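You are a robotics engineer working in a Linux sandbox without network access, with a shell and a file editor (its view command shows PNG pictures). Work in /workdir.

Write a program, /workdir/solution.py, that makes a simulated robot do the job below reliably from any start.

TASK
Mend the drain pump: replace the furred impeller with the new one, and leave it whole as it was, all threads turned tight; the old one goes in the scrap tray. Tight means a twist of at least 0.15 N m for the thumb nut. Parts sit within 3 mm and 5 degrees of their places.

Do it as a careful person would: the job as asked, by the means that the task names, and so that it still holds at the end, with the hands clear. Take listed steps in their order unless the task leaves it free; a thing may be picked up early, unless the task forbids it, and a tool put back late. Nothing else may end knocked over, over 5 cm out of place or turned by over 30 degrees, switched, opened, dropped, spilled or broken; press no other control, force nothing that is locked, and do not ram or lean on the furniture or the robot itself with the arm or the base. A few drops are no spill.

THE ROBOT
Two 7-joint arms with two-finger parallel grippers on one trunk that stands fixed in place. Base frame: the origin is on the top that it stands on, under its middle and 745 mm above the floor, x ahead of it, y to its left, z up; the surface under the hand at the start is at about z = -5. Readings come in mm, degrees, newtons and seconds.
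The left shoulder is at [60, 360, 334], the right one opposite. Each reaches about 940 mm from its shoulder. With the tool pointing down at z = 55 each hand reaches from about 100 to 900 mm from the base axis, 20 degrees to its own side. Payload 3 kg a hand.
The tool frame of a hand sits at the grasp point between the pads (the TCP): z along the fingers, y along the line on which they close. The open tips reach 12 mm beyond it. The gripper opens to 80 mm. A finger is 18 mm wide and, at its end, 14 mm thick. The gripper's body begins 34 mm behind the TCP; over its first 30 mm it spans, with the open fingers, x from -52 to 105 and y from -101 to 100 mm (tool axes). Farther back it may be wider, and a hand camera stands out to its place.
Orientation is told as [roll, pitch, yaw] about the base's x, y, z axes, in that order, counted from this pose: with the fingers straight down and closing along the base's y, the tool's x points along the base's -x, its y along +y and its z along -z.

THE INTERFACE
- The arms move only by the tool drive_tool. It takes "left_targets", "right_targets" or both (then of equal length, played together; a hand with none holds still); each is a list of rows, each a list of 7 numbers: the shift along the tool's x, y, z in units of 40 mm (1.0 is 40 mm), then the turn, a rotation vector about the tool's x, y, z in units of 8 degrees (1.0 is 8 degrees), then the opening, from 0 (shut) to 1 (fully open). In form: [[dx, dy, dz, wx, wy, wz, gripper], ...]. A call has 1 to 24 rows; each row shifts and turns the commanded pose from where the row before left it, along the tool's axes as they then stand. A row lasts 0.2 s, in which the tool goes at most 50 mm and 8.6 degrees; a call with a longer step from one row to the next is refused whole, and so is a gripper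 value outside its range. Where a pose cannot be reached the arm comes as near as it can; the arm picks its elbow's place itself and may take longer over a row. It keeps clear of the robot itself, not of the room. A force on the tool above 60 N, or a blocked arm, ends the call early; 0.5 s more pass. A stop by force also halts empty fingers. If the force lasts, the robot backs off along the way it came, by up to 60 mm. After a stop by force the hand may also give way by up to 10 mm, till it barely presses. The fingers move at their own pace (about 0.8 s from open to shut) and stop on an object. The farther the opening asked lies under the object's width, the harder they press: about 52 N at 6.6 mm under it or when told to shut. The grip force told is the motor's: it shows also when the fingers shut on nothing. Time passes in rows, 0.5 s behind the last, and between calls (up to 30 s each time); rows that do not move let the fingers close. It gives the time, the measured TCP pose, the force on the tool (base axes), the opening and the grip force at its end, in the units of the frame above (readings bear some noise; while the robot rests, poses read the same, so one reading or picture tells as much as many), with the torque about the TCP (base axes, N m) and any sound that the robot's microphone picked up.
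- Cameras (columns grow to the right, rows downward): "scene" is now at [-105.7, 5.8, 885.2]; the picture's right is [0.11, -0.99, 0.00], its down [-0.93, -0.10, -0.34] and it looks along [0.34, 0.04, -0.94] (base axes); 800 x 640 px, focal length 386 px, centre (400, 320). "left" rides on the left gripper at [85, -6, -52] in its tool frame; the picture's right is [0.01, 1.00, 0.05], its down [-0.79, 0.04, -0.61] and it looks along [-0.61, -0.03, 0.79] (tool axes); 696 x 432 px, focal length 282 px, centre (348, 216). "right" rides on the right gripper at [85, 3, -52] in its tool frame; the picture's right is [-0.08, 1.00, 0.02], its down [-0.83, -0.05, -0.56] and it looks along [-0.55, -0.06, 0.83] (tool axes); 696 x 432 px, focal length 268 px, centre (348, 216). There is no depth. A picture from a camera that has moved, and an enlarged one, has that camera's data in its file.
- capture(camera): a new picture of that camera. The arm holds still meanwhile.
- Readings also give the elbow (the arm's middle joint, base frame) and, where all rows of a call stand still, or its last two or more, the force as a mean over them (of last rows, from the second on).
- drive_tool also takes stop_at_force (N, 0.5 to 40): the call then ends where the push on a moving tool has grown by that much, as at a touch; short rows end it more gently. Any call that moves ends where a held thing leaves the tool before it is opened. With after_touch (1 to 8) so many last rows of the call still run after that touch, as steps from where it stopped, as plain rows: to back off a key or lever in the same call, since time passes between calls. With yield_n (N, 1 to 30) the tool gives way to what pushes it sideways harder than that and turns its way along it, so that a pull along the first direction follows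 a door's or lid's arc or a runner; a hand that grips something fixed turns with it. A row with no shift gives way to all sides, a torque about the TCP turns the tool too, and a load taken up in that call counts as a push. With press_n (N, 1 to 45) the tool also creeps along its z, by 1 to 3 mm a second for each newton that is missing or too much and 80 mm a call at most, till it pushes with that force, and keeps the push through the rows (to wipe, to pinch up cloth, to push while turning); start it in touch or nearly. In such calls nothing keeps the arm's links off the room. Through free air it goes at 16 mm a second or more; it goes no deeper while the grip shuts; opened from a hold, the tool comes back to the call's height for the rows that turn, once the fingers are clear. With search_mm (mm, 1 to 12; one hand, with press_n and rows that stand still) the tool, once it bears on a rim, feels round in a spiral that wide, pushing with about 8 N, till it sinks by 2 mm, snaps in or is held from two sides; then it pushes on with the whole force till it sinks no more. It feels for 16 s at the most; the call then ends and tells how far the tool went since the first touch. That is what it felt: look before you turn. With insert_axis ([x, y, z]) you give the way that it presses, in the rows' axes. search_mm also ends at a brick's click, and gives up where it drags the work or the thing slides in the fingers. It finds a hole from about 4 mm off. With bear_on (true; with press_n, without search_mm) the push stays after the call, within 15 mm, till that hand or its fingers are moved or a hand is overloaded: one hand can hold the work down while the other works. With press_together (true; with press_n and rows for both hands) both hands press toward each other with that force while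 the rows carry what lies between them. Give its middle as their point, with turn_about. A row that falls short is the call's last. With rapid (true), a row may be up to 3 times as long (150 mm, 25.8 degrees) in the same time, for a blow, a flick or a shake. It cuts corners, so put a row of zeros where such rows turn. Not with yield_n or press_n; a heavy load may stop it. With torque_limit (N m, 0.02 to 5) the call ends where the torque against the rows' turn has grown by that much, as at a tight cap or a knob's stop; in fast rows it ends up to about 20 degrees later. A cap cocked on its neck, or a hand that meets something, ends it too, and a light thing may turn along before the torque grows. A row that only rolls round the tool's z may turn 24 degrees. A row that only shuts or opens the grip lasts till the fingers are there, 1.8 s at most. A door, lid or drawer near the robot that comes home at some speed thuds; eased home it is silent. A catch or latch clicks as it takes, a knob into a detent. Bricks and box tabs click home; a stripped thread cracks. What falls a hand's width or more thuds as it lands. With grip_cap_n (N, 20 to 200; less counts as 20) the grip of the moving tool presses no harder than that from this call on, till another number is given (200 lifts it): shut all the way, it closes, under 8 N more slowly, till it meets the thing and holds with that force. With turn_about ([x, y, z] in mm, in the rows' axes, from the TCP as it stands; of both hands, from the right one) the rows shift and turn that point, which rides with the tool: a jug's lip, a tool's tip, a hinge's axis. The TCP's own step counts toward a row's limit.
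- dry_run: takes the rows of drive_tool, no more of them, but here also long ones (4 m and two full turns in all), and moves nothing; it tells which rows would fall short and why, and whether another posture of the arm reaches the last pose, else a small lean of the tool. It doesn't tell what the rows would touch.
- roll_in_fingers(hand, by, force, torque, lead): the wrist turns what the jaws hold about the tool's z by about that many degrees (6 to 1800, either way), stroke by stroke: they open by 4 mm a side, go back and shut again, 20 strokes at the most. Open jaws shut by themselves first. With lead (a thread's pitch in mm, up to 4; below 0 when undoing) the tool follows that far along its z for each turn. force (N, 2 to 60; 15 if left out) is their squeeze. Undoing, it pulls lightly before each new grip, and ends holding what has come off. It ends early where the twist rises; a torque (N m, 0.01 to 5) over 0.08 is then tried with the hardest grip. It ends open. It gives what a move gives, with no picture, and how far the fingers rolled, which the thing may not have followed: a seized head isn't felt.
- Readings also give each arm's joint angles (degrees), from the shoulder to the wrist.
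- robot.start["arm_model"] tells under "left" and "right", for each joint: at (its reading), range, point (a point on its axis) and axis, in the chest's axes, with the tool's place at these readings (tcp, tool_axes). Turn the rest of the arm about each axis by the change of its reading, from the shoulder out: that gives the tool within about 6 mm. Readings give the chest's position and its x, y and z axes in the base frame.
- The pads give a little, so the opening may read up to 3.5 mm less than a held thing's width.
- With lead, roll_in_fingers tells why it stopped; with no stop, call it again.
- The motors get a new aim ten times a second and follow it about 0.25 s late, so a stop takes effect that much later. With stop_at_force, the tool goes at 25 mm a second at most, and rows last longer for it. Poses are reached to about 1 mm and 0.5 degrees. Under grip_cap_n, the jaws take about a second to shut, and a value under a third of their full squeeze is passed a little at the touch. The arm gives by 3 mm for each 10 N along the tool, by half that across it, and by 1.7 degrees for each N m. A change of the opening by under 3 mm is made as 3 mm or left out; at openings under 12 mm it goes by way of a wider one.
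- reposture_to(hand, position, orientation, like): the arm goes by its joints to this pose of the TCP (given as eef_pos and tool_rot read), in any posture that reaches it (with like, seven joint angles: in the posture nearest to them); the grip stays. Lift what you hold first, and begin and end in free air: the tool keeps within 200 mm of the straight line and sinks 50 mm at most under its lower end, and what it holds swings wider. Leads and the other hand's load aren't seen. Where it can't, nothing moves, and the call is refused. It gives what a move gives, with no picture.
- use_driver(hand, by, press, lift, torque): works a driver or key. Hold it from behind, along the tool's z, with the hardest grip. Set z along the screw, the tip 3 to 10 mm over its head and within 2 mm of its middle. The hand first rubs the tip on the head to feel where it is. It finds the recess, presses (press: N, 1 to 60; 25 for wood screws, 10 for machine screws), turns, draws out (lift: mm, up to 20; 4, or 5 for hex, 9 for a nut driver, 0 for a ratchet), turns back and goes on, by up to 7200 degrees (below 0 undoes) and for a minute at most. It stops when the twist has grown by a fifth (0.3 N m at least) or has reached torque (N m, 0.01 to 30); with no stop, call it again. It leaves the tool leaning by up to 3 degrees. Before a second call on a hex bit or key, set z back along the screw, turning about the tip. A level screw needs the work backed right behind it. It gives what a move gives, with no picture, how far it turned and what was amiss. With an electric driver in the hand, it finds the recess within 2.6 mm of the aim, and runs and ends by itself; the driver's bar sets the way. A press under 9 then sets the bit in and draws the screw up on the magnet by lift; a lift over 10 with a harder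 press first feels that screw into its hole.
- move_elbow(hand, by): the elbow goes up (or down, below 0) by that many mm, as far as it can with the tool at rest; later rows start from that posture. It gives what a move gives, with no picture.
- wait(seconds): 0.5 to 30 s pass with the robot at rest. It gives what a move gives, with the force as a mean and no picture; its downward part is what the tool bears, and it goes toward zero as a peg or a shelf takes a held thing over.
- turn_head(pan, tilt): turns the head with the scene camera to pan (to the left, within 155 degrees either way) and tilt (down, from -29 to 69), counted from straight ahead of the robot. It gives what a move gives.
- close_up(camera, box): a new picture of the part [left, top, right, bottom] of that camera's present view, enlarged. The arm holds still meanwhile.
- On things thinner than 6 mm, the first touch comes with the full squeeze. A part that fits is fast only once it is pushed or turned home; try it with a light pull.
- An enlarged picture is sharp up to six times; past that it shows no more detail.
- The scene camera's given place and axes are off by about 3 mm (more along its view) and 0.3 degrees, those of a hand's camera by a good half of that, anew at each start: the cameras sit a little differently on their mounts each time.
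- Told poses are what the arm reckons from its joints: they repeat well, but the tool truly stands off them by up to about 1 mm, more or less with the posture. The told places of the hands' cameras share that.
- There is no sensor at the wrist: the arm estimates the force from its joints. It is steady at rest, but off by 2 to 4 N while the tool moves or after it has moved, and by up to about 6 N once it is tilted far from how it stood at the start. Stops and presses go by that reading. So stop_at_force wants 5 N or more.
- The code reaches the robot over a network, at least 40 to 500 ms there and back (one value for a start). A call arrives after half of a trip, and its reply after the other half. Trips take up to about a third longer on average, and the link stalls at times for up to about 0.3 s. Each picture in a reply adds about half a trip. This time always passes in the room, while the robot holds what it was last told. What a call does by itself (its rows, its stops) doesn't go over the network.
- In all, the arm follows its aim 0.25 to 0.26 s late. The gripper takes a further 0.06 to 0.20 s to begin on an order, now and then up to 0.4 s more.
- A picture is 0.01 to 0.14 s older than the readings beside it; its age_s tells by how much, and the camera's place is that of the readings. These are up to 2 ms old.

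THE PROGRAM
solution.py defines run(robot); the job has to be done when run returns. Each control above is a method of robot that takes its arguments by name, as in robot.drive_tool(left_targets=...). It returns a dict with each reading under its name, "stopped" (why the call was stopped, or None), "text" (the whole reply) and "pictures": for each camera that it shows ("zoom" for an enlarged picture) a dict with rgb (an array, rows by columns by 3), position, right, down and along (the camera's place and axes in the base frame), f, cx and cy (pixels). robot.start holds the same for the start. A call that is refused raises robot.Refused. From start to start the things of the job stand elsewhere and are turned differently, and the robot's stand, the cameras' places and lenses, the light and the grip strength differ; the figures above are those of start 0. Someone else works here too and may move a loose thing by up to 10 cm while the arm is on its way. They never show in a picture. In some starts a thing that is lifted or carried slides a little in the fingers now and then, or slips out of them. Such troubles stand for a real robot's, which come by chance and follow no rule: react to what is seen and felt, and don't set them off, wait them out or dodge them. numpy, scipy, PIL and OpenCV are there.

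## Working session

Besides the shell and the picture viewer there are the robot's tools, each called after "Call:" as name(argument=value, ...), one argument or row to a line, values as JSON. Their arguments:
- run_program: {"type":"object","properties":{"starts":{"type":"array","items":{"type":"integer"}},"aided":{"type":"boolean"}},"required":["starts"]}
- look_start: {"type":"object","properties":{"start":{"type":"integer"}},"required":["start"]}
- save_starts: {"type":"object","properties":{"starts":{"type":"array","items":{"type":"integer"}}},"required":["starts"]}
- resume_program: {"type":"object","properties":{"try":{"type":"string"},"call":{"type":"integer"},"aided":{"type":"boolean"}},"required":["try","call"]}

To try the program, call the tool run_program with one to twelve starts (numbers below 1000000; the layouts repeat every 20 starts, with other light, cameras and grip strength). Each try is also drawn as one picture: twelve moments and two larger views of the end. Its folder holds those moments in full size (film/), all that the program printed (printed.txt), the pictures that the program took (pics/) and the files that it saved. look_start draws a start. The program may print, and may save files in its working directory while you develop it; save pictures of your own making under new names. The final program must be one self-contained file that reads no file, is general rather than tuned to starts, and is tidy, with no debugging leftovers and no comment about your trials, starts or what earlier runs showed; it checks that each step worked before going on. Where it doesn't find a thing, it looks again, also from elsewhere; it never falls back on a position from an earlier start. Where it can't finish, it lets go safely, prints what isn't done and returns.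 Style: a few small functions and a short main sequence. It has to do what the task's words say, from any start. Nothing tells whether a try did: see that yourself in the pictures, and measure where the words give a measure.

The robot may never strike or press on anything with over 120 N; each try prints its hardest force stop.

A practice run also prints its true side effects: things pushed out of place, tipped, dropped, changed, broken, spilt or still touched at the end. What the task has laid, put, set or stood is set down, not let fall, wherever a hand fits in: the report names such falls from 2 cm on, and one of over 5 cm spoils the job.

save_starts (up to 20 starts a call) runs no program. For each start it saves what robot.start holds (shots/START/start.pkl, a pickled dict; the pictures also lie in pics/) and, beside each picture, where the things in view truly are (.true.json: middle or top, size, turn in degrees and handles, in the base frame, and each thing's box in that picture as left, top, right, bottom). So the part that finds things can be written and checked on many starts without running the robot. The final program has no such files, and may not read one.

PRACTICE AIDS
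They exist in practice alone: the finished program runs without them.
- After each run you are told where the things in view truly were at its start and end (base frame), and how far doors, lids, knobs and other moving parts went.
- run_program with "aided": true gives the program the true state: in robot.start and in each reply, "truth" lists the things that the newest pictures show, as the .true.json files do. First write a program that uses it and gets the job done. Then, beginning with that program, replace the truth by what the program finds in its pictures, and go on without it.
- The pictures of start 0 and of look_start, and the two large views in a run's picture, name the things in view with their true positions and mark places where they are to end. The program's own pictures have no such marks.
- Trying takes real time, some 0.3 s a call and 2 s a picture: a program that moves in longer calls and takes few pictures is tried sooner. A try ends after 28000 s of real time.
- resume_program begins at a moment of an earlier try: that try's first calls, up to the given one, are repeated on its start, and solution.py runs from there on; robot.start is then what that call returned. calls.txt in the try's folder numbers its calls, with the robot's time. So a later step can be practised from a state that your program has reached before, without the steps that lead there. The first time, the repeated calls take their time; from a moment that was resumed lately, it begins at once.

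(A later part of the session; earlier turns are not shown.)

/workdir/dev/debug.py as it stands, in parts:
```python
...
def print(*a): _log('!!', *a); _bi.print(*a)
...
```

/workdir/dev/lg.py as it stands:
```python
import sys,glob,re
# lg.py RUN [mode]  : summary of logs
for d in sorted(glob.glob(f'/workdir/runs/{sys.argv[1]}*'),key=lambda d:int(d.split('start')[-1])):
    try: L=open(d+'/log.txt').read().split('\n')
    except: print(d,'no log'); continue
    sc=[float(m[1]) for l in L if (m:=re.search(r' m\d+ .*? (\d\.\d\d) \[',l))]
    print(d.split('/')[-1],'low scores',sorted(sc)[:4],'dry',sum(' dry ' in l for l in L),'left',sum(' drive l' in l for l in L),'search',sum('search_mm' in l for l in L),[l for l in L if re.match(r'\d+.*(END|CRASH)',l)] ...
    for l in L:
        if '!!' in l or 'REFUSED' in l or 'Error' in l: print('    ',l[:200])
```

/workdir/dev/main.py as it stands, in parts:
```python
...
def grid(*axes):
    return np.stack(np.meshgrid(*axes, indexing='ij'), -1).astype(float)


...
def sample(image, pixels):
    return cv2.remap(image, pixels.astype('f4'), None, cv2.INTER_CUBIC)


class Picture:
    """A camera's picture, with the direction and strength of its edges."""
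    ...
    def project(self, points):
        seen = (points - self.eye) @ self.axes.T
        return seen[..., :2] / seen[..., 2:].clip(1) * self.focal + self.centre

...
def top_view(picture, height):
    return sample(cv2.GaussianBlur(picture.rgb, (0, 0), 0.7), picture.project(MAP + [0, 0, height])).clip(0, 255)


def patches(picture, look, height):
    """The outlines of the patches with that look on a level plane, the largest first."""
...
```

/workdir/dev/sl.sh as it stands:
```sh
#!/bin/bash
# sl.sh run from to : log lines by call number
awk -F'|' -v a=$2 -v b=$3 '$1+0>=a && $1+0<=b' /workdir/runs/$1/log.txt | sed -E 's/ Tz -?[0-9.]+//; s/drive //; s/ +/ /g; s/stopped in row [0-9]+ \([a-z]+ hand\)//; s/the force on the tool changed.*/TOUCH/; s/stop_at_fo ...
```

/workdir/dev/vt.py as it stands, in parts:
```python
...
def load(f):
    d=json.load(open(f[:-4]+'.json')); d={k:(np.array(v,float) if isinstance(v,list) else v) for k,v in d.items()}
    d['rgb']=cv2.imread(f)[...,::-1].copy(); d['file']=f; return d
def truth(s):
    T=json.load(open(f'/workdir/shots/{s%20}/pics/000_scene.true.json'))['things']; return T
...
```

Call:
run_program(
  starts=[0,1,4,12],
  aided=true,
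)

```text
start 0: the program ran to its end; ended at 2086 s after 538 calls; force stops 0; side effects: none; picture: runs/027_start0/film.png
truly, at the start (base frame, mm): new impeller middle [101.0, -19.0, 5.0], turned -101.0 degrees; pump housing middle [276.0, 16.0, 81.0], turned -92.0 degrees; thumb nut middle [291.0, 62.0, 91.0], turned -92.0 degrees; thumb nut middle [288.0, -31.0, 92.0], turned 112.0 degrees; scrap tray top [336.0, -115.0, -1.0], turned -8.0 degrees; leaflet middle [536.0, -70.0, 126.0], turned -88.0 degrees; scrap tray middle [336.0, -115.0, 8.0], turned -8.0 degrees
truly, at the end (base frame, mm): new impeller middle [101.0, -19.0, 5.0], turned -101.0 degrees; pump housing middle [276.0, 17.0, 81.0], turned -93.0 degrees; thumb nut middle [250.0, 180.0, 1.0], turned 117.0 degrees; thumb nut middle [190.0, 149.0, 1.0], turned 105.0 degrees; scrap tray top [336.0, -115.0, -1.0], turned -8.0 degrees
lay_aside: stopped in row 4 (right hand): the held thing left the tool
lay_aside: the hand met something on its way
lay_aside: the housing is not to be seen
lay_aside: the housing is not to be seen
lay_aside: the hand met something on its way
lay_aside: the housing is not to be seen
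Not done: lay_aside, housing.
Not done: scrap, furred impeller.
Not done: fit_impeller, new impeller.
Not done: fit_housing, housing.
Not done: fit_nut, thumb nut.
Not done: fit_nut, thumb nut.

start 1: the program ran to its end; ended at 1290 s after 491 calls; force stops 0; side effects: none; picture: runs/027_start1/film.png
truly, at the start (base frame, mm): new impeller middle [280.0, -134.0, 2.0], turned 69.0 degrees; pump housing middle [293.0, -24.0, 79.0], turned -97.0 degrees; thumb nut middle [312.0, 22.0, 90.0], turned -97.0 degrees; thumb nut middle [301.0, -73.0, 91.0], turned 28.0 degrees; scrap tray top [286.0, -319.0, -4.0], turned 28.0 degrees; leaflet middle [590.0, 10.0, 134.0], turned -101.0 degrees; scrap tray middle [286.0, -319.0, 4.0], turned 28.0 degrees
truly, at the end (base frame, mm): pump housing middle [293.0, -25.0, 79.0], turned -97.0 degrees; thumb nut middle [312.0, 22.0, 90.0], turned 61.0 degrees; thumb nut middle [301.0, -73.0, 90.0], turned 146.0 degrees; furred impeller middle [285.0, -317.0, 6.0], turned -92.0 degrees; scrap tray top [286.0, -320.0, -4.0], turned 28.0 degrees

start 4: the program ran to its end; ended at 1103 s after 451 calls; force stops 0; side effects: none; picture: runs/027_start4/film.png
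truly, at the start (base frame, mm): new impeller middle [225.0, 28.0, 8.0], turned -161.0 degrees; pump housing middle [294.0, 103.0, 84.0], turned -84.0 degrees; thumb nut middle [302.0, 151.0, 95.0], turned -58.0 degrees; thumb nut middle [312.0, 58.0, 95.0], turned -84.0 degrees; scrap tray top [229.0, -129.0, 2.0], turned -76.0 degrees; leaflet middle [563.0, 169.0, 134.0], turned -98.0 degrees
truly, at the end (base frame, mm): pump housing middle [294.0, 103.0, 84.0], turned -84.0 degrees; thumb nut middle [302.0, 151.0, 95.0], turned 67.0 degrees; thumb nut middle [312.0, 58.0, 95.0], turned 46.0 degrees; furred impeller middle [230.0, -127.0, 12.0], turned -106.0 degrees; scrap tray top [229.0, -129.0, 2.0], turned -76.0 degrees; leaflet middle [563.0, 169.0, 134.0], turned -98.0 degrees

start 12: the program ran to its end; ended at 1216 s after 429 calls; force stops 0; side effects: none; picture: runs/027_start12/film.png
truly, at the start (base frame, mm): new impeller middle [87.0, 167.0, 8.0], turned -123.0 degrees; pump housing middle [299.0, 188.0, 86.0], turned -90.0 degrees; thumb nut middle [313.0, 235.0, 96.0], turned -90.0 degrees; thumb nut middle [312.0, 141.0, 96.0], turned -90.0 degrees; scrap tray top [301.0, -52.0, 2.0], turned 177.0 degrees; leaflet middle [609.0, 85.0, 128.0], turned -83.0 degrees; scrap tray middle [301.0, -52.0, 11.0], turned 177.0 degrees
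truly, at the end (base frame, mm): pump housing middle [300.0, 188.0, 86.0], turned -90.0 degrees; thumb nut middle [313.0, 235.0, 97.0], turned -158.0 degrees; thumb nut middle [312.0, 141.0, 96.0], turned 173.0 degrees; furred impeller middle [301.0, -53.0, 12.0], turned -93.0 degrees; scrap tray top [301.0, -51.0, 2.0], turned 177.0 degrees
```

```bash
cd /workdir; python3 dev/lg.py 027; grep -n "==\|!!" runs/027_start0/log.txt
```

```text
027_start0 low scores [0.14, 0.14, 0.14, 0.15] dry 0 left 27 search 0 ['538|2086 == END real=2852']
     146|577 !! lay_aside: stopped in row 4 (right hand): the held thing left the tool
     162|620 !! lay_aside: the hand met something on its way
     277|1056 !! lay_aside: the housing is not to be seen
     374|1461 !! lay_aside: the housing is not to be seen
     417|1628 !! lay_aside: the hand met something on its way
     531|2059 !! lay_aside: the housing is not to be seen
     534|2076 !! Not done: lay_aside, housing.
     534|2076 !! Not done: scrap, furred impeller.
     534|2076 !! Not done: fit_impeller, new impeller.
     534|2076 !! Not done: fit_housing, housing.
     534|2076 !! Not done: fit_nut, thumb nut.
     534|2076 !! Not done: fit_nut, thumb nut.
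027_start1 low scores [0.41, 0.62, 0.65, 0.66] dry 4 left 58 search 0 ['491|1290 == END real=1614']
027_start4 low scores [0.11, 0.6, 0.61, 0.65] dry 0 left 40 search 0 ['451|1102 == END real=1447']
027_start12 low scores [0.32, 0.59, 0.61, 0.64] dry 0 left 2 search 0 ['429|1216 == END real=1603']
1:0|0 == get_to_know k=1.0000 table=0.0 real=0
21:22|37 == spot_spare new impeller seat [289.0 15.6 59.0]y-2.2t0.0 k=0.9683 table=-4.9 real=38
27:29|50 == lay_aside thumb nut seat [287.2 -30.9 85.0]y-2.2t0.0 k=0.9683 table=-4.9 real=51
67:72|289 == lay_aside thumb nut seat [290.8 62.0 85.0]y-2.2t0.0 k=0.9683 table=-4.9 real=358
109:117|544 == lay_aside housing seat [289.0 15.6 56.5]y-2.2t0.0 k=0.9683 table=-4.9 real=660
137:146|577 !! lay_aside: stopped in row 4 (right hand): the held thing left the tool
151:162|620 !! lay_aside: the hand met something on its way
244:277|1056 !! lay_aside: the housing is not to be seen
318:374|1461 !! lay_aside: the housing is not to be seen
353:417|1628 !! lay_aside: the hand met something on its way
444:531|2059 !! lay_aside: the housing is not to be seen
448:534|2076 !! Not done: lay_aside, housing.
449:534|2076 !! Not done: scrap, furred impeller.
450:534|2076 !! Not done: fit_impeller, new impeller.
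451:534|2076 !! Not done: fit_housing, housing.
452:534|2076 !! Not done: fit_nut, thumb nut.
453:534|2076 !! Not done: fit_nut, thumb nut.
454:534|2076 == rest k=0.9683 table=-4.9 real=2844
459:538|2086 == END real=2852
```

```bash
cd /workdir; dev/sl.sh 027_start0 117 200
```

```text
117|544 m22 thumb n 0.76 [250.4 180.7 -5.3]y158.3t0.3 d[-0.0 -0.1 -0.2] TRUE thumb n[250 180 1]t0
117|544 == lay_aside housing seat [289.0 15.6 56.5]y-2.2t0.0 k=0.9683 table=-4.9 real=660
119|546 r [250.1 180.7 106.7] [0.1 -0.1 59.7] F[-0 1 0] gap 79.6 
120|548 r [288.9 16.1 145.8] [0.0 -0.2 60.3] F[-1 2 -0] gap 79.6 
121|549 r [289.1 16.4 145.7] [-0.1 0.0 60.3] F[-1 2 -0] gap 79.6 
122|549 m23 housing 0.76 [289.2 15.8 56.5]y-2.1t0.4 d[0.2 0.2 0.1] TRUE pump ho[276 16 81]t0
124|552 r [289.1 16.4 145.7] [-0.1 0.0 60.3] F[-1 2 -1] gap 35.3 
125|553 r [289.2 15.7 134.9] [-0.1 0.0 57.8] F[-1 1 -0] gap 35.3 
126|553 m24 housing 0.76 [289.3 15.8 56.4]y-2.2t0.3 d[0.1 -0.0 -0.1] TRUE pump ho[276 16 81]t0
127|555 r [289.7 15.7 127.0] [-0.1 0.1 57.8] F[-1 2 -0] gap 35.3 
128|558 * r {'saf': 10} [289.5 15.6 99.5] [-0.1 0.1 57.8] F[-2 1 -1] gap 35.3 
129|558 m25 housing 0.71 [289.4 15.5 56.6]y-2.3t0.3 d[0.1 -0.2 0.2] TRUE pump ho[276 16 81]t0
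130|560 r [289.6 15.5 99.6] [-0.1 0.1 57.8] F[-2 1 -1] gap 23.2 
131|561 r [289.7 15.7 102.4] [-0.1 0.1 57.8] F[-1 1 -3] gap 23.2 
132|562 r [289.5 15.8 105.6] [-0.1 0.1 57.8] F[-1 1 -2] gap 23.2 
133|563 r [289.5 16.3 108.5] [-0.1 0.1 57.8] F[-0 1 -2] gap 23.2 
134|564 r [289.6 16.4 111.5] [-0.1 0.1 57.8] F[-1 2 -1] gap 23.2 
135|565 r [289.5 16.3 115.0] [-0.1 0.1 57.8] F[-1 2 -1] gap 23.2 
136|566 r [289.2 16.2 117.2] [0.0 0.1 57.8] F[-0 2 -1] gap 23.2 
137|567 r [289.4 16.6 120.2] [-0.2 0.3 57.8] F[0 -1 -2] gap 23.2 
138|568 r [289.4 16.5 124.0] [-0.1 0.1 57.8] F[-0 0 -1] gap 23.2 
139|569 r [289.1 16.6 126.7] [0.0 0.1 57.8] F[-1 1 -1] gap 23.2 
140|570 r [289.3 16.4 129.8] [-0.1 0.1 57.8] F[-0 1 -1] gap 23.2 
141|571 r [289.5 16.9 132.0] [-0.2 0.3 57.8] F[-0 -1 -1] gap 23.2 
142|572 r [289.4 16.4 135.2] [-0.1 0.1 57.8] F[-1 0 -1] gap 23.2 
143|573 r [289.6 16.7 138.5] [-0.1 0.1 57.8] F[-1 1 -1] gap 23.2 
144|574 r [288.5 16.5 141.4] [-0.1 0.1 57.8] F[-1 1 -2] gap 23.2 
145|575 r [288.5 16.5 141.3] [-0.1 0.1 57.8] F[-1 1 -2] gap 23.2 
146|577 * r [288.5 16.4 156.5] [-0.1 0.1 57.8] F[-0 0 -2] gap 0.0 : the held thing left the tool 
146|577 !! lay_aside: : the held thing left the tool
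147|578 r [288.5 16.4 156.4] [-0.1 0.1 57.8] F[-0 0 -2] gap 0.0 
148|580 r [288.5 16.4 156.4] [-0.1 0.1 57.8] F[-0 0 -2] gap 11.0 
149|581 r [288.0 16.5 191.9] [0.0 0.1 57.8] F[-1 0 -1] gap 11.0 
150|583 r [330.6 -0.1 430.2] [0.0 -0.2 50.0] F[-1 1 0] gap 11.0 
151|584 r [330.5 0.0 429.8] [-0.1 -0.2 50.0] F[-1 1 0] gap 11.0 
152|587 r [520.2 -380.5 430.3] [-0.2 0.1 -0.1] F[-1 2 -1] gap 11.0 
153|590 repos r [519.8 -379.6 430.3] [-0.3 -0.1 -0.2] F[-2 1 -0] gap 11.0 
154|592 turn_ r [519.7 -379.7 430.4] [-0.2 -0.1 -0.2] F[-2 1 -0] gap 11.0 
157|608 r [519.7 -379.7 430.4] [-0.2 -0.1 -0.2] F[-2 1 -0] gap 11.0 
158|611 r [329.0 -0.9 431.3] [0.2 -0.4 49.9] F[-1 0 -0] gap 11.0 
159|613 repos r [330.3 -0.6 429.9] [-0.1 0.0 50.0] F[-1 0 -1] gap 11.0 
161|616 r [279.7 -28.9 147.4] [0.0 0.1 30.3] F[-1 0 -1] gap 11.0 
162|620 * r {'saf': 10} [280.3 -28.6 109.0] [0.0 0.1 29.8] F[-1 0 -0] gap 11.0 : TOUCH
162|620 !! lay_aside: the hand met something on its way
163|622 r [279.1 -28.5 108.6] [0.0 0.1 29.8] F[-0 1 -0] gap 11.0 
164|623 r [279.2 -28.5 108.6] [0.0 0.1 29.8] F[-1 1 -0] gap 22.0 
165|624 r [279.1 -28.1 144.2] [0.0 0.1 29.8] F[-1 0 -1] gap 22.0 
166|627 r [330.0 -1.1 430.6] [0.2 0.1 50.3] F[-0 0 -0] gap 22.0 
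167|628 r [329.9 -1.0 430.1] [0.2 0.1 50.2] F[-0 0 -1] gap 22.0 
168|631 r [519.0 -380.8 429.4] [0.1 -0.2 0.0] F[-1 1 -1] gap 22.0 
169|633 repos r [519.7 -380.3 430.1] [-0.2 -0.3 -0.2] F[-1 1 1] gap 22.0 
170|634 turn_ r [519.7 -380.2 430.0] [-0.2 -0.3 -0.2] F[-1 1 1] gap 22.0 
173|651 r [519.7 -380.2 430.0] [-0.2 -0.3 -0.2] F[-1 1 1] gap 22.0 
174|654 r [328.7 0.3 432.4] [0.3 0.1 50.2] F[-2 0 -1] gap 22.0 
175|656 repos r [329.7 0.1 429.8] [0.1 -0.1 50.2] F[-0 1 -1] gap 22.0 
177|659 r [279.7 -30.0 171.3] [0.0 0.1 59.7] F[-1 0 -0] gap 22.0 
178|660 r [279.8 -30.1 171.5] [0.0 0.1 59.6] F[-1 0 -0] gap 79.9 
179|660 m26 housing 0.40 [275.3 -63.0 29.9]y-83.7t84.5 d[-4.9 -33.6 35.3] TRUE scrap t[336 -115 8]t0
181|679 r [338.4 -88.4 127.3] [0.0 0.0 30.0] F[-1 1 -0] gap 79.9 
182|680 r [339.2 -87.4 103.0] [0.0 0.0 30.1] F[-1 1 0] gap 79.9 
183|681 r [339.2 -87.4 102.6] [0.0 0.0 30.2] F[-1 1 0] gap 79.9 
184|681 m27 housing 0.16 [352.1 -64.2 39.5]y71.4t90.1 d[13.6 23.6 44.9] TRUE scrap t[336 -115 8]t0
186|700 r [338.6 -88.0 127.4] [-0.1 -0.1 30.2] F[-2 2 -1] gap 79.9 
187|701 r [292.7 -29.2 187.1] [0.1 0.0 60.0] F[-0 -0 -1] gap 79.9 
188|702 r [292.9 -29.3 187.1] [0.2 0.0 59.7] F[-0 -0 -1] gap 79.9 
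189|702 m28 housing 0.45 [301.7 -63.6 30.3]y-85.3t85.3 d[9.0 -34.2 35.7] TRUE scrap t[336 -115 8]t0
191|720 r [339.3 -88.0 127.5] [0.1 0.1 29.8] F[-2 2 -1] gap 79.9 
192|723 * r {'saf': 10} [338.9 -87.6 86.8] [0.1 0.1 29.9] F[-1 1 1] gap 79.9 
193|724 r [338.8 -87.7 86.9] [0.1 0.1 29.9] F[-1 1 1] gap 79.9 
194|724 m29 housing 0.25 [332.4 -116.0 18.8]y105.1t84.0 d[-6.1 -28.3 24.2] TRUE scrap t[336 -115 8]t0
196|742 r [338.5 -87.7 128.8] [0.1 0.0 29.9] F[-0 2 -1] gap 79.9 
197|744 r [287.7 16.7 160.7] [-0.5 0.0 60.2] F[0 1 0] gap 79.9 
198|745 r [288.0 16.2 160.6] [-0.3 0.0 60.0] F[0 1 0] gap 79.9 
```

```bash
cd /workdir; for s in 1 4 12; do echo "--- $s"; grep "==" runs/027_start$s/log.txt | cut -c1-40 | tr '\n' ';'; echo; grep -E " m[0-9]+ .* 0\.[0-5][0-9] \[| dry " runs/027_start$s/log.txt | cut -c1-200; done
```

```text
--- 1
0|0 == get_to_know k=1.0000 table=0.0 re;22|35 == spot_spare new impeller seat [3;29|47 == lay_aside thumb nut seat [300.6;66|230 == lay_aside thumb nut seat [311.;109|453 == lay_aside housing seat [306.2;152|502 == scrap furred impeller seat [3;228|614 == fit_impeller new impeller sea;342|770 == fit_housing housing seat [306;383|827 == fit_nut thumb nut seat [300.6;437|1056 == fit_nut thumb nut seat [311.;487|1279 == rest k=0.9984 table=-9.5 rea;491|1290 == END real=1614;
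197|576   dry left hand would fall short: row 4 (row 4: the arm would meet the other arm; short by 21.0 mm and 0.0 degrees; another posture of t
202|581   dry left hand would fall short: row 3 (row 3: the arm would meet the other arm; short by 26.0 mm and 0.0 degrees; another posture of t
219|602   dry left hand would fall short: row 3 (row 3: the arm would meet the other arm; short by 20.0 mm and 0.0 degrees; another posture of t
224|609   dry left hand would fall short: row 3 (row 3: the arm would meet the other arm; short by 20.0 mm and 0.0 degrees; another posture of t
233|618  m35 new imp 0.41 [281.3 -135.2 -10.6]y-5.4t0.8 d[3.8 -1.6 -1.1] TRUE new imp[280 -134 2]t0
--- 4
0|0 == get_to_know k=1.0000 table=0.0 re;22|36 == spot_spare new impeller seat [3;29|48 == lay_aside thumb nut seat [312.6;68|233 == lay_aside thumb nut seat [302.;105|382 == lay_aside housing seat [307.5;149|433 == scrap furred impeller seat [3;216|531 == fit_impeller new impeller sea;301|642 == fit_housing housing seat [307;344|701 == fit_nut thumb nut seat [312.6;391|892 == fit_nut thumb nut seat [302.3;446|1093 == rest k=0.9660 table=-1.1 rea;451|1102 == END real=1447;
227|549  m34 new imp 0.11 [270.8 125.2 5.7]y-1.1t0.9 d[-1.2 -8.8 6.9] TRUE new imp[225 28 8]t0
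--- 12
0|0 == get_to_know k=1.0000 table=0.0 re;22|40 == spot_spare new impeller seat [3;29|53 == lay_aside thumb nut seat [313.2;70|274 == lay_aside thumb nut seat [313.;110|489 == lay_aside housing seat [313.4;152|542 == scrap furred impeller seat [3;195|594 == fit_impeller new impeller sea;279|711 == fit_housing housing seat [313;320|774 == fit_nut thumb nut seat [313.2;374|992 == fit_nut thumb nut seat [313.7;425|1206 == rest k=0.9906 table=-1.9 rea;429|1216 == END real=1603;
52|246  m10 thumb n 0.59 [312.6 139.6 99.1]y-0.2t0.4 d[-0.2 -0.5 5.1] TRUE thumb n[312 140 106]t0
199|598  m35 new imp 0.32 [87.2 170.8 -4.6]y1.0t2.5 d[2.2 4.8 -2.6] TRUE new imp[87 167 8]t0
```

```bash
cd /workdir; dev/sl.sh 027_start4 149 262 | awk 'NR<14 || NR>28' | cut -c1-150
```

```text
149|433 m26 housing 0.89 [430.4 -179.9 -1.6]y-30.6t0.1 d[-0.3 -0.1 -0.2] TRUE pump ho[419 -173 23]t0
149|433 == scrap furred impeller seat [307.5 103.7 62.6]y6.4t0.0 k=0.9660 table=-1.1 real=549
150|437 r [329.5 1.1 430.6] [-0.2 -0.2 50.1] F[-1 -1 2] gap 79.9 
151|438 r [329.7 0.9 430.1] [0.0 -0.1 50.1] F[-0 -1 2] gap 79.9 
152|442 r [520.2 -378.9 430.0] [-0.3 0.0 -0.1] F[-0 0 1] gap 79.9 
153|445 repos r [520.0 -379.8 430.2] [-0.1 -0.1 -0.2] F[-2 -0 1] gap 79.9 
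154|446 l [519.9 380.0 429.8] [-0.2 0.1 0.2] F[2 1 2] gap 79.9 
155|449 l [330.5 0.7 429.8] [0.0 0.0 -50.0] F[3 0 1] gap 79.9 
156|451 repos l [330.8 0.4 430.1] [-0.1 0.0 -50.1] F[2 2 -1] gap 79.9 
157|453 l [329.5 0.4 430.1] [-0.1 -0.1 -50.1] F[2 2 -1] gap 20.0 
158|453 m27 10 0.99 [332.8 -2.1 427.4]y-50.1t0.1 d[3.3 -2.5 -2.7] TRUE leaflet[563 169 134]t0
160|455 l [329.6 -0.6 429.7] [-0.1 0.0 -50.1] F[3 2 -0] gap 20.0 
161|456 l [329.6 -0.5 429.8] [-0.1 0.0 -50.1] F[3 2 -0] gap 20.0 
179|489 l [330.2 0.1 429.8] [0.0 -0.3 -50.0] F[1 -1 -1] gap 47.8 
180|492 l [307.3 104.5 113.2] [0.0 0.3 -53.8] F[0 -0 0] gap 47.8 
181|492 m29 furred 0.80 [306.4 104.2 62.6]y5.9t0.5 d[-1.5 0.2 0.2] TRUE furred [307 104 72]t0
182|494 l [305.7 104.0 106.7] [0.0 0.3 -53.8] F[2 2 -0] gap 47.8 
183|496 * l {'saf': 10} [305.8 103.8 78.6] [0.0 0.3 -53.8] F[0 2 1] gap 47.8 
184|496 m30 furred 0.77 [306.6 104.0 62.1]y5.9t0.2 d[0.2 -0.2 -0.4] TRUE furred [307 104 72]t0
185|498 l [306.2 104.4 78.5] [0.0 0.2 -54.1] F[3 1 0] gap 36.2 
186|499 l [306.2 104.4 78.5] [0.0 0.2 -54.1] F[2 -1 -6] gap 36.2 
187|500 l [306.2 104.4 78.5] [0.0 0.3 -54.1] F[4 -2 -14] gap 36.2 
188|501 l [306.2 104.4 78.5] [0.0 0.3 -54.1] F[6 -5 -23] gap 36.2 
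189|502 l [306.5 104.8 80.3] [0.0 0.2 -54.1] F[6 -3 -25] gap 36.2 
190|503 l [306.2 104.6 82.6] [-0.1 0.3 -54.1] F[5 -4 -30] gap 36.2 
191|504 l [306.6 104.2 90.8] [-0.1 0.3 -54.1] F[-1 6 -10] gap 36.2 
192|504 l [308.7 103.5 99.3] [0.0 -0.1 -54.1] F[2 0 -1] gap 36.2 
193|505 l [308.6 103.5 99.0] [0.0 -0.1 -54.1] F[2 0 -1] gap 36.2 
194|507 l [308.2 103.4 114.6] [0.1 -0.1 -54.1] F[2 -0 -2] gap 36.2 
196|508 l [308.0 103.9 134.9] [0.1 -0.1 -54.1] F[2 0 0] gap 36.2 
197|510 l [224.0 -129.2 189.5] [-0.2 -0.2 -60.0] F[3 2 -1] gap 36.2 
198|511 l [224.9 -129.0 189.5] [-0.2 -0.2 -60.0] F[3 2 -0] gap 36.2 
200|511 m31 furred (held) 0.75 [225.4 -130.8 172.0]y0.2t0.4 d[0.2 -1.2 -1.1] TRUE furred [226 -129 183]t1
202|515 l [228.4 -126.6 76.9] [0.0 0.1 -76.0] F[3 0 0] gap 36.2 
203|516 l [228.4 -126.1 55.1] [0.0 0.2 -75.9] F[3 1 1] gap 36.2 
204|520 * l {'saf': 7} [228.5 -126.6 18.5] [0.0 0.1 -75.9] F[0 1 0] gap 36.2 : TOUCH
205|520 m32 furred (held) 0.74 [228.8 -127.4 2.0]y-16.1t0.7 d[0.2 1.0 1.0] TRUE furred [230 -127 12]t0
206|523 l [228.5 -126.6 18.5] [0.0 0.2 -76.0] F[0 1 -0] gap 47.2 
207|524 l [228.8 -126.0 53.0] [0.0 0.1 -75.9] F[2 0 1] gap 47.2 
209|525 l [227.7 -126.3 71.7] [0.1 0.0 -76.0] F[0 0 -1] gap 47.2 
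210|527 l [228.6 -126.9 77.3] [0.0 0.0 -60.0] F[2 0 1] gap 47.2 
211|528 l [228.7 -126.9 77.2] [0.0 0.0 -60.1] F[3 0 1] gap 79.9 
212|528 m33 furred 0.82 [228.6 -127.5 2.1]y-16.0t1.0 d[-0.2 -0.1 0.1] TRUE furred [230 -127 12]t0
214|530 l [228.4 -127.9 189.2] [0.0 -0.1 -60.1] F[2 0 -1] gap 79.9 
215|531 l [228.4 -127.9 188.3] [0.0 0.0 -60.1] F[2 -0 -1] gap 79.9 
216|531 == fit_impeller new impeller seat [307.5 103.7 62.6]y6.4t0.0 k=0.9660 table=-1.1 real=652
217|534 l [329.9 0.9 430.3] [-0.2 0.0 -49.9] F[2 1 -0] gap 79.9 
218|535 l [329.8 0.1 429.8] [-0.1 0.1 -49.9] F[2 1 -0] gap 79.9 
219|538 l [519.9 380.6 429.5] [0.0 -0.1 0.0] F[0 0 -1] gap 79.9 
220|540 repos l [519.7 379.7 429.9] [0.1 -0.2 0.0] F[1 2 1] gap 79.9 
221|541 r [520.3 -380.1 429.6] [0.0 0.0 0.0] F[-1 -2 0] gap 79.9 
222|543 r [329.3 -0.1 430.0] [-0.2 0.0 50.2] F[-2 -1 -1] gap 79.9 
223|545 repos r [330.0 0.3 430.0] [0.1 -0.2 50.2] F[-1 -2 1] gap 79.9 
225|548 r [271.5 132.8 107.8] [0.1 0.4 59.5] F[-2 -1 2] gap 79.9 
226|549 r [271.7 132.6 108.3] [0.2 0.3 59.5] F[-2 -1 2] gap 79.9 
227|549 m34 new imp 0.11 [270.8 125.2 5.7]y-1.1t0.9 d[-1.2 -8.8 6.9] TRUE new imp[225 28 8]t0
228|553 r [329.3 -0.3 430.2] [-0.1 -0.1 50.2] F[-0 0 0] gap 79.9 
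229|554 r [329.3 0.5 430.1] [-0.2 -0.1 50.2] F[-1 0 1] gap 79.9 
230|556 r [520.2 -380.3 430.6] [0.1 0.0 0.1] F[-0 -2 2] gap 79.9 
231|558 repos r [520.2 -380.1 430.1] [0.1 -0.2 0.1] F[-1 -2 1] gap 79.9 
232|560 turn_ r [520.1 -380.2 430.1] [0.1 -0.2 0.1] F[-1 -2 1] gap 79.9 
235|561 r [520.1 -380.2 430.1] [0.1 -0.2 0.1] F[-1 -2 1] gap 79.9 
236|564 r [331.2 0.0 429.9] [0.0 0.0 49.9] F[-1 -0 0] gap 79.9 
237|567 repos r [329.5 0.2 430.0] [-0.2 -0.1 50.0] F[-1 -0 0] gap 79.9 
239|570 r [220.5 27.2 74.3] [0.1 0.0 59.9] F[-0 -0 0] gap 79.9 
240|571 r [220.7 27.0 74.2] [0.1 -0.1 59.9] F[0 -1 0] gap 79.9 
241|571 m35 new imp 0.79 [225.6 27.4 -2.2]y49.2t0.6 d[3.8 0.5 -1.1] TRUE new imp[225 28 8]t0
242|571 m36 new imp 0.81 [225.7 27.5 -2.3]y49.2t0.7 d[0.1 0.0 -0.0] TRUE new imp[225 28 8]t0
244|580 r [220.8 27.0 74.2] [0.1 -0.1 59.9] F[0 -1 0] gap 48.1 
245|581 r [226.3 27.5 71.8] [0.1 -0.1 49.4] F[-1 -0 0] gap 48.1 
246|582 r [224.8 26.6 47.6] [0.1 0.1 49.0] F[-1 -2 -0] gap 48.1 
247|582 m37 new imp 0.80 [226.1 27.6 -2.1]y49.0t1.1 d[0.4 0.1 0.2] TRUE new imp[225 28 8]t0
248|583 r [226.2 27.4 41.5] [0.1 0.2 49.0] F[0 -1 0] gap 48.1 
249|586 * r {'saf': 10} [226.4 27.3 13.4] [0.1 0.1 49.0] F[1 -3 1] gap 48.1 
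250|586 m38 new imp 0.77 [225.9 27.5 -2.1]y49.1t0.2 d[-0.3 -0.1 -0.1] TRUE new imp[225 28 8]t0
251|587 r [226.4 27.4 13.5] [0.1 0.1 49.0] F[1 -3 1] gap 36.2 
252|589 r [226.3 27.3 28.9] [0.1 0.1 49.0] F[-2 -1 0] gap 36.2 
253|589 m39 new imp(held) 0.68 [226.6 27.6 12.7]y49.0t1.2 d[0.8 0.1 -0.5] TRUE new imp[225 27 23]t0
255|592 r [225.4 27.2 135.6] [0.1 0.1 49.0] F[-1 -1 1] gap 36.2 
256|594 r [308.1 103.5 134.7] [0.6 1.2 66.1] F[-2 -0 0] gap 36.2 
257|594 r [307.3 104.2 110.4] [0.5 1.1 66.6] F[0 -0 2] gap 36.2 
258|594 m40 new imp(held) 0.69 [307.2 104.5 93.8]y66.4t1.2 d[-0.1 0.2 -0.5] TRUE new imp[306 104 105]t1
259|598 r [307.3 102.7 99.2] [-0.1 0.0 66.6] F[-2 -1 1] gap 36.2 
260|598 m41 new imp(held) 0.68 [307.5 103.4 82.9]y66.4t0.4 d[0.1 0.2 0.3] TRUE new imp[307 103 94]t0
261|601 * r {'saf': 7} [308.1 104.5 89.9] [-0.1 -0.4 66.6] F[0 2 0] gap 36.2 : TOUCH
262|601 m42 new imp(held) 0.76 [308.4 104.4 74.0]y66.7t0.8 d[-0.0 -0.9 0.5] TRUE new imp[307 104 84]t1
```

```bash
cd /workdir; ls runs/027_start4/pics | head -40; cat dev/vt.py; cat dev/ed.py; cat dev/mont.py
```

```text
000_left.json
000_left.png
000_right.json
000_right.png
000_scene.json
000_scene.png
010_scene.json
010_scene.png
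011_zoom.json
011_zoom.png
013_scene.json
013_scene.png
014_zoom.json
014_zoom.png
020_zoom.json
020_zoom.png
024_zoom.json
024_zoom.png
027_zoom.json
027_zoom.png
035_scene.json
035_scene.png
036_zoom.json
036_zoom.png
044_zoom.json
044_zoom.png
049_zoom.json
049_zoom.png
052_zoom.json
052_zoom.png
057_zoom.json
057_zoom.png
061_zoom.json
061_zoom.png
067_zoom.json
067_zoom.png
075_zoom.json
075_zoom.png
082_zoom.json
082_zoom.png
import json, glob, cv2, numpy as np
def load(f):
    d=json.load(open(f[:-4]+'.json')); d={k:(np.array(v,float) if isinstance(v,list) else v) for k,v in d.items()}
    d['rgb']=cv2.imread(f)[...,::-1].copy(); d['file']=f; return d
def truth(s):
    T=json.load(open(f'/workdir/shots/{s%20}/pics/000_scene.true.json'))['things']; return T
def tile(ims,cols,out='/workdir/tmp/a.png'):
    h=max(i.shape[0] for i in ims); w=max(i.shape[1] for i in ims)
    ims=[np.pad(i,((0,h-i.shape[0]),(0,w-i.shape[1]),(0,0))) for i in ims]; ims+=[ims[0]*0]*(-len(ims)%cols)
    cv2.imwrite(out,np.vstack([np.hstack(ims[i:i+cols]) for i in range(0,len(ims),cols)])[...,::-1])
def dots(im,uv,c=(0,255,0)):
    for u,v in uv:
        if abs(u)<5000 and abs(v)<5000: cv2.circle(im,(int(u*16),int(v*16)),8,c,-1,cv2.LINE_AA,4)
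    return im
def sub(f,a,b):
    s=open(f).read(); assert a in s,(f,a[:60]); open(f,'w').write(s.replace(a,b))
def between(f,a,b,new):
    s=open(f).read(); i=s.index(a); j=s.index(b,i) if b else len(s); open(f,'w').write(s[:i]+new+s[j:])
V,H,J='p1_vision.py','p2_hand.py','p3_job.py'
import sys, cv2, numpy as np, os
out, cols, w = sys.argv[1], int(sys.argv[2]), int(sys.argv[3])
ims=[]
for f in sys.argv[4:]:
    i=cv2.imread(f); i=cv2.resize(i,(w,int(i.shape[0]*w/i.shape[1])),interpolation=cv2.INTER_AREA if w<i.shape[1] else cv2.INTER_CUBIC)
    p=f.split('/'); lab=(p[-3].split('_')[-1][5:]+':' if len(p)>2 else '')+p[-1][:-4]
    cv2.putText(i,lab,(4,16),0,0.5,(0,255,255),1); ims.append(i)
rows=[]
for k in range(0,len(ims),cols):
    r=ims[k:k+cols]; h=max(i.shape[0] for i in r)
    r=[np.pad(i,((0,h-i.shape[0]),(0,0),(0,0))) for i in r]+[np.zeros((h,w,3),np.uint8)]*(cols-len(r))
    rows.append(np.hstack(r))
cv2.imwrite(out,np.vstack(rows))
```

```bash
cd /workdir/dev; cat > t6.py <<'E'
import sys,glob,re
from vt import *
from main import *
# blue patches in first overview zoom of each recent run
seen=set()
ims=[]
for d in sorted(glob.glob('/workdir/runs/02[0-9]_start*')+glob.glob('/workdir/runs/01[0-9]_start*'),reverse=True):
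    s=int(d.split('start')[-1])
    if s in seen: continue
    z=sorted(glob.glob(d+'/pics/*_zoom.png'))
    if not z: continue
    sh=load(z[0])
    if sh['rgb'].shape[1]!=800: continue
    seen.add(s)
    P=Picture(sh); T=[t for t in truth(s) if t['name']=='new impeller']
    out=[]
    rgb=top_view(P,10); tc=np.median(rgb[rgb.sum(2)>0],axis=0)
    for o in patches(P,'blue',10):
        m,r=cv2.minEnclosingCircle(o)
        if r<37:
            c=sample(P.rgb,P.project(grid(m[0]+np.arange(-6,7,2),m[1]+np.arange(-6,7,2),10)[:,:,0])).mean((0,1)); c=(c+5)/(tc+5)
            out.append(f'({m[0]:.0f},{m[1]:.0f}) r{r:.0f} a{cv2.contourArea(o):.0f} {np.round(c,2)}')
    print(s,T[0]['centre'] if T else None,out[:4])
E
python3 t6.py
```

```text
4 [225.0, 28.0, 8.0] ['(284,73) r35 a1594 [0.2  0.32 0.43]', '(217,30) r17 a826 [0.23 0.38 0.67]', '(507,47) r6 a80 [0.3  0.45 0.65]', '(320,47) r6 a72 [0.28 0.44 0.57]']
12 [87.0, 167.0, 8.0] ['(86,167) r18 a922 [0.29 0.56 0.94]', '(599,-55) r5 a70 [0.34 0.47 0.65]']
1 [280.0, -134.0, 2.0] ['(552,-180) r35 a1228 [0.29 0.49 0.58]', '(497,-158) r31 a1210 [0.27 0.45 0.53]', '(508,-84) r30 a1206 [0.26 0.46 0.54]', '(567,-85) r36 a1096 [0.28 0.48 0.57]']
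0 [101.0, -19.0, 5.0] ['(102,-18) r16 a446 [0.34 0.57 0.85]']
8 [136.0, 121.0, 6.0] ['(133,117) r18 a892 [0.45 0.76 1.23]', '(484,206) r6 a82 [0.33 0.49 0.71]']
6 [149.0, 95.0, 1.0] ['(149,94) r18 a876 [0.31 0.74 1.09]', '(554,-67) r6 a80 [0.31 0.45 0.67]']
5 [314.0, -238.0, 9.0] ['(313,-236) r19 a946 [0.23 0.47 0.7 ]', '(439,-235) r23 a578 [0.31 0.47 0.66]', '(416,-293) r14 a192 [0.32 0.49 0.69]', '(480,-327) r19 a168 [0.36 0.51 0.68]']
3 [241.0, -131.0, 0.0] ['(232,-129) r18 a892 [0.29 0.53 0.81]']
2 [424.0, -51.0, 3.0] ['(417,-56) r19 a940 [0.21 0.46 0.75]']
17 [150.0, 2.0, 3.0] ['(609,100) r22 a968 [0.29 0.44 0.7 ]', '(142,2) r17 a838 [0.31 0.61 1.01]', '(574,217) r23 a534 [0.38 0.59 0.78]', '(427,68) r27 a442 [0.33 0.46 0.58]']
13 [155.0, -171.0, 3.0] ['(150,-165) r19 a988 [0.37 0.69 1.17]']
11 [275.0, -162.0, 4.0] ['(266,-155) r19 a1022 [0.3  0.67 1.11]', '(223,-16) r30 a458 [0.24 0.31 0.42]']
7 [80.0, -139.0, 1.0] ['(82,-138) r19 a976 [0.4  0.75 1.11]', '(527,-216) r21 a732 [0.34 0.56 0.68]', '(475,-122) r25 a728 [0.28 0.46 0.56]', '(535,-125) r19 a610 [0.32 0.52 0.63]']
19 [152.0, -76.0, 3.0] ['(146,-79) r18 a848 [0.35 0.67 0.97]', '(624,149) r10 a116 [0.38 0.63 0.89]', '(499,-31) r5 a64 [0.38 0.54 0.71]']
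16 [208.0, -44.0, 2.0] ['(201,-40) r17 a744 [0.32 0.47 0.77]', '(497,-117) r18 a150 [0.25 0.39 0.5 ]', '(537,-90) r6 a80 [0.34 0.51 0.74]', '(511,-139) r10 a66 [0.25 0.39 0.5 ]']
10 [379.0, -89.0, 7.0] ['(376,-85) r19 a958 [0.24 0.52 0.86]', '(302,40) r36 a682 [0.18 0.25 0.27]', '(563,-79) r8 a128 [0.28 0.54 0.79]', '(313,101) r15 a82 [0.21 0.34 0.38]']
9 [322.0, -60.0, 3.0] ['(314,-64) r18 a886 [0.25 0.47 0.74]']
18 [288.0, -66.0, 3.0] ['(549,110) r26 a1090 [0.26 0.4  0.54]', '(577,36) r34 a1076 [0.25 0.4  0.53]', '(284,-65) r18 a900 [0.23 0.47 0.74]', '(608,130) r16 a354 [0.26 0.41 0.54]']
15 [310.0, -80.0, 0.0] ['(291,-77) r19 a934 [0.31 0.54 0.85]']
```

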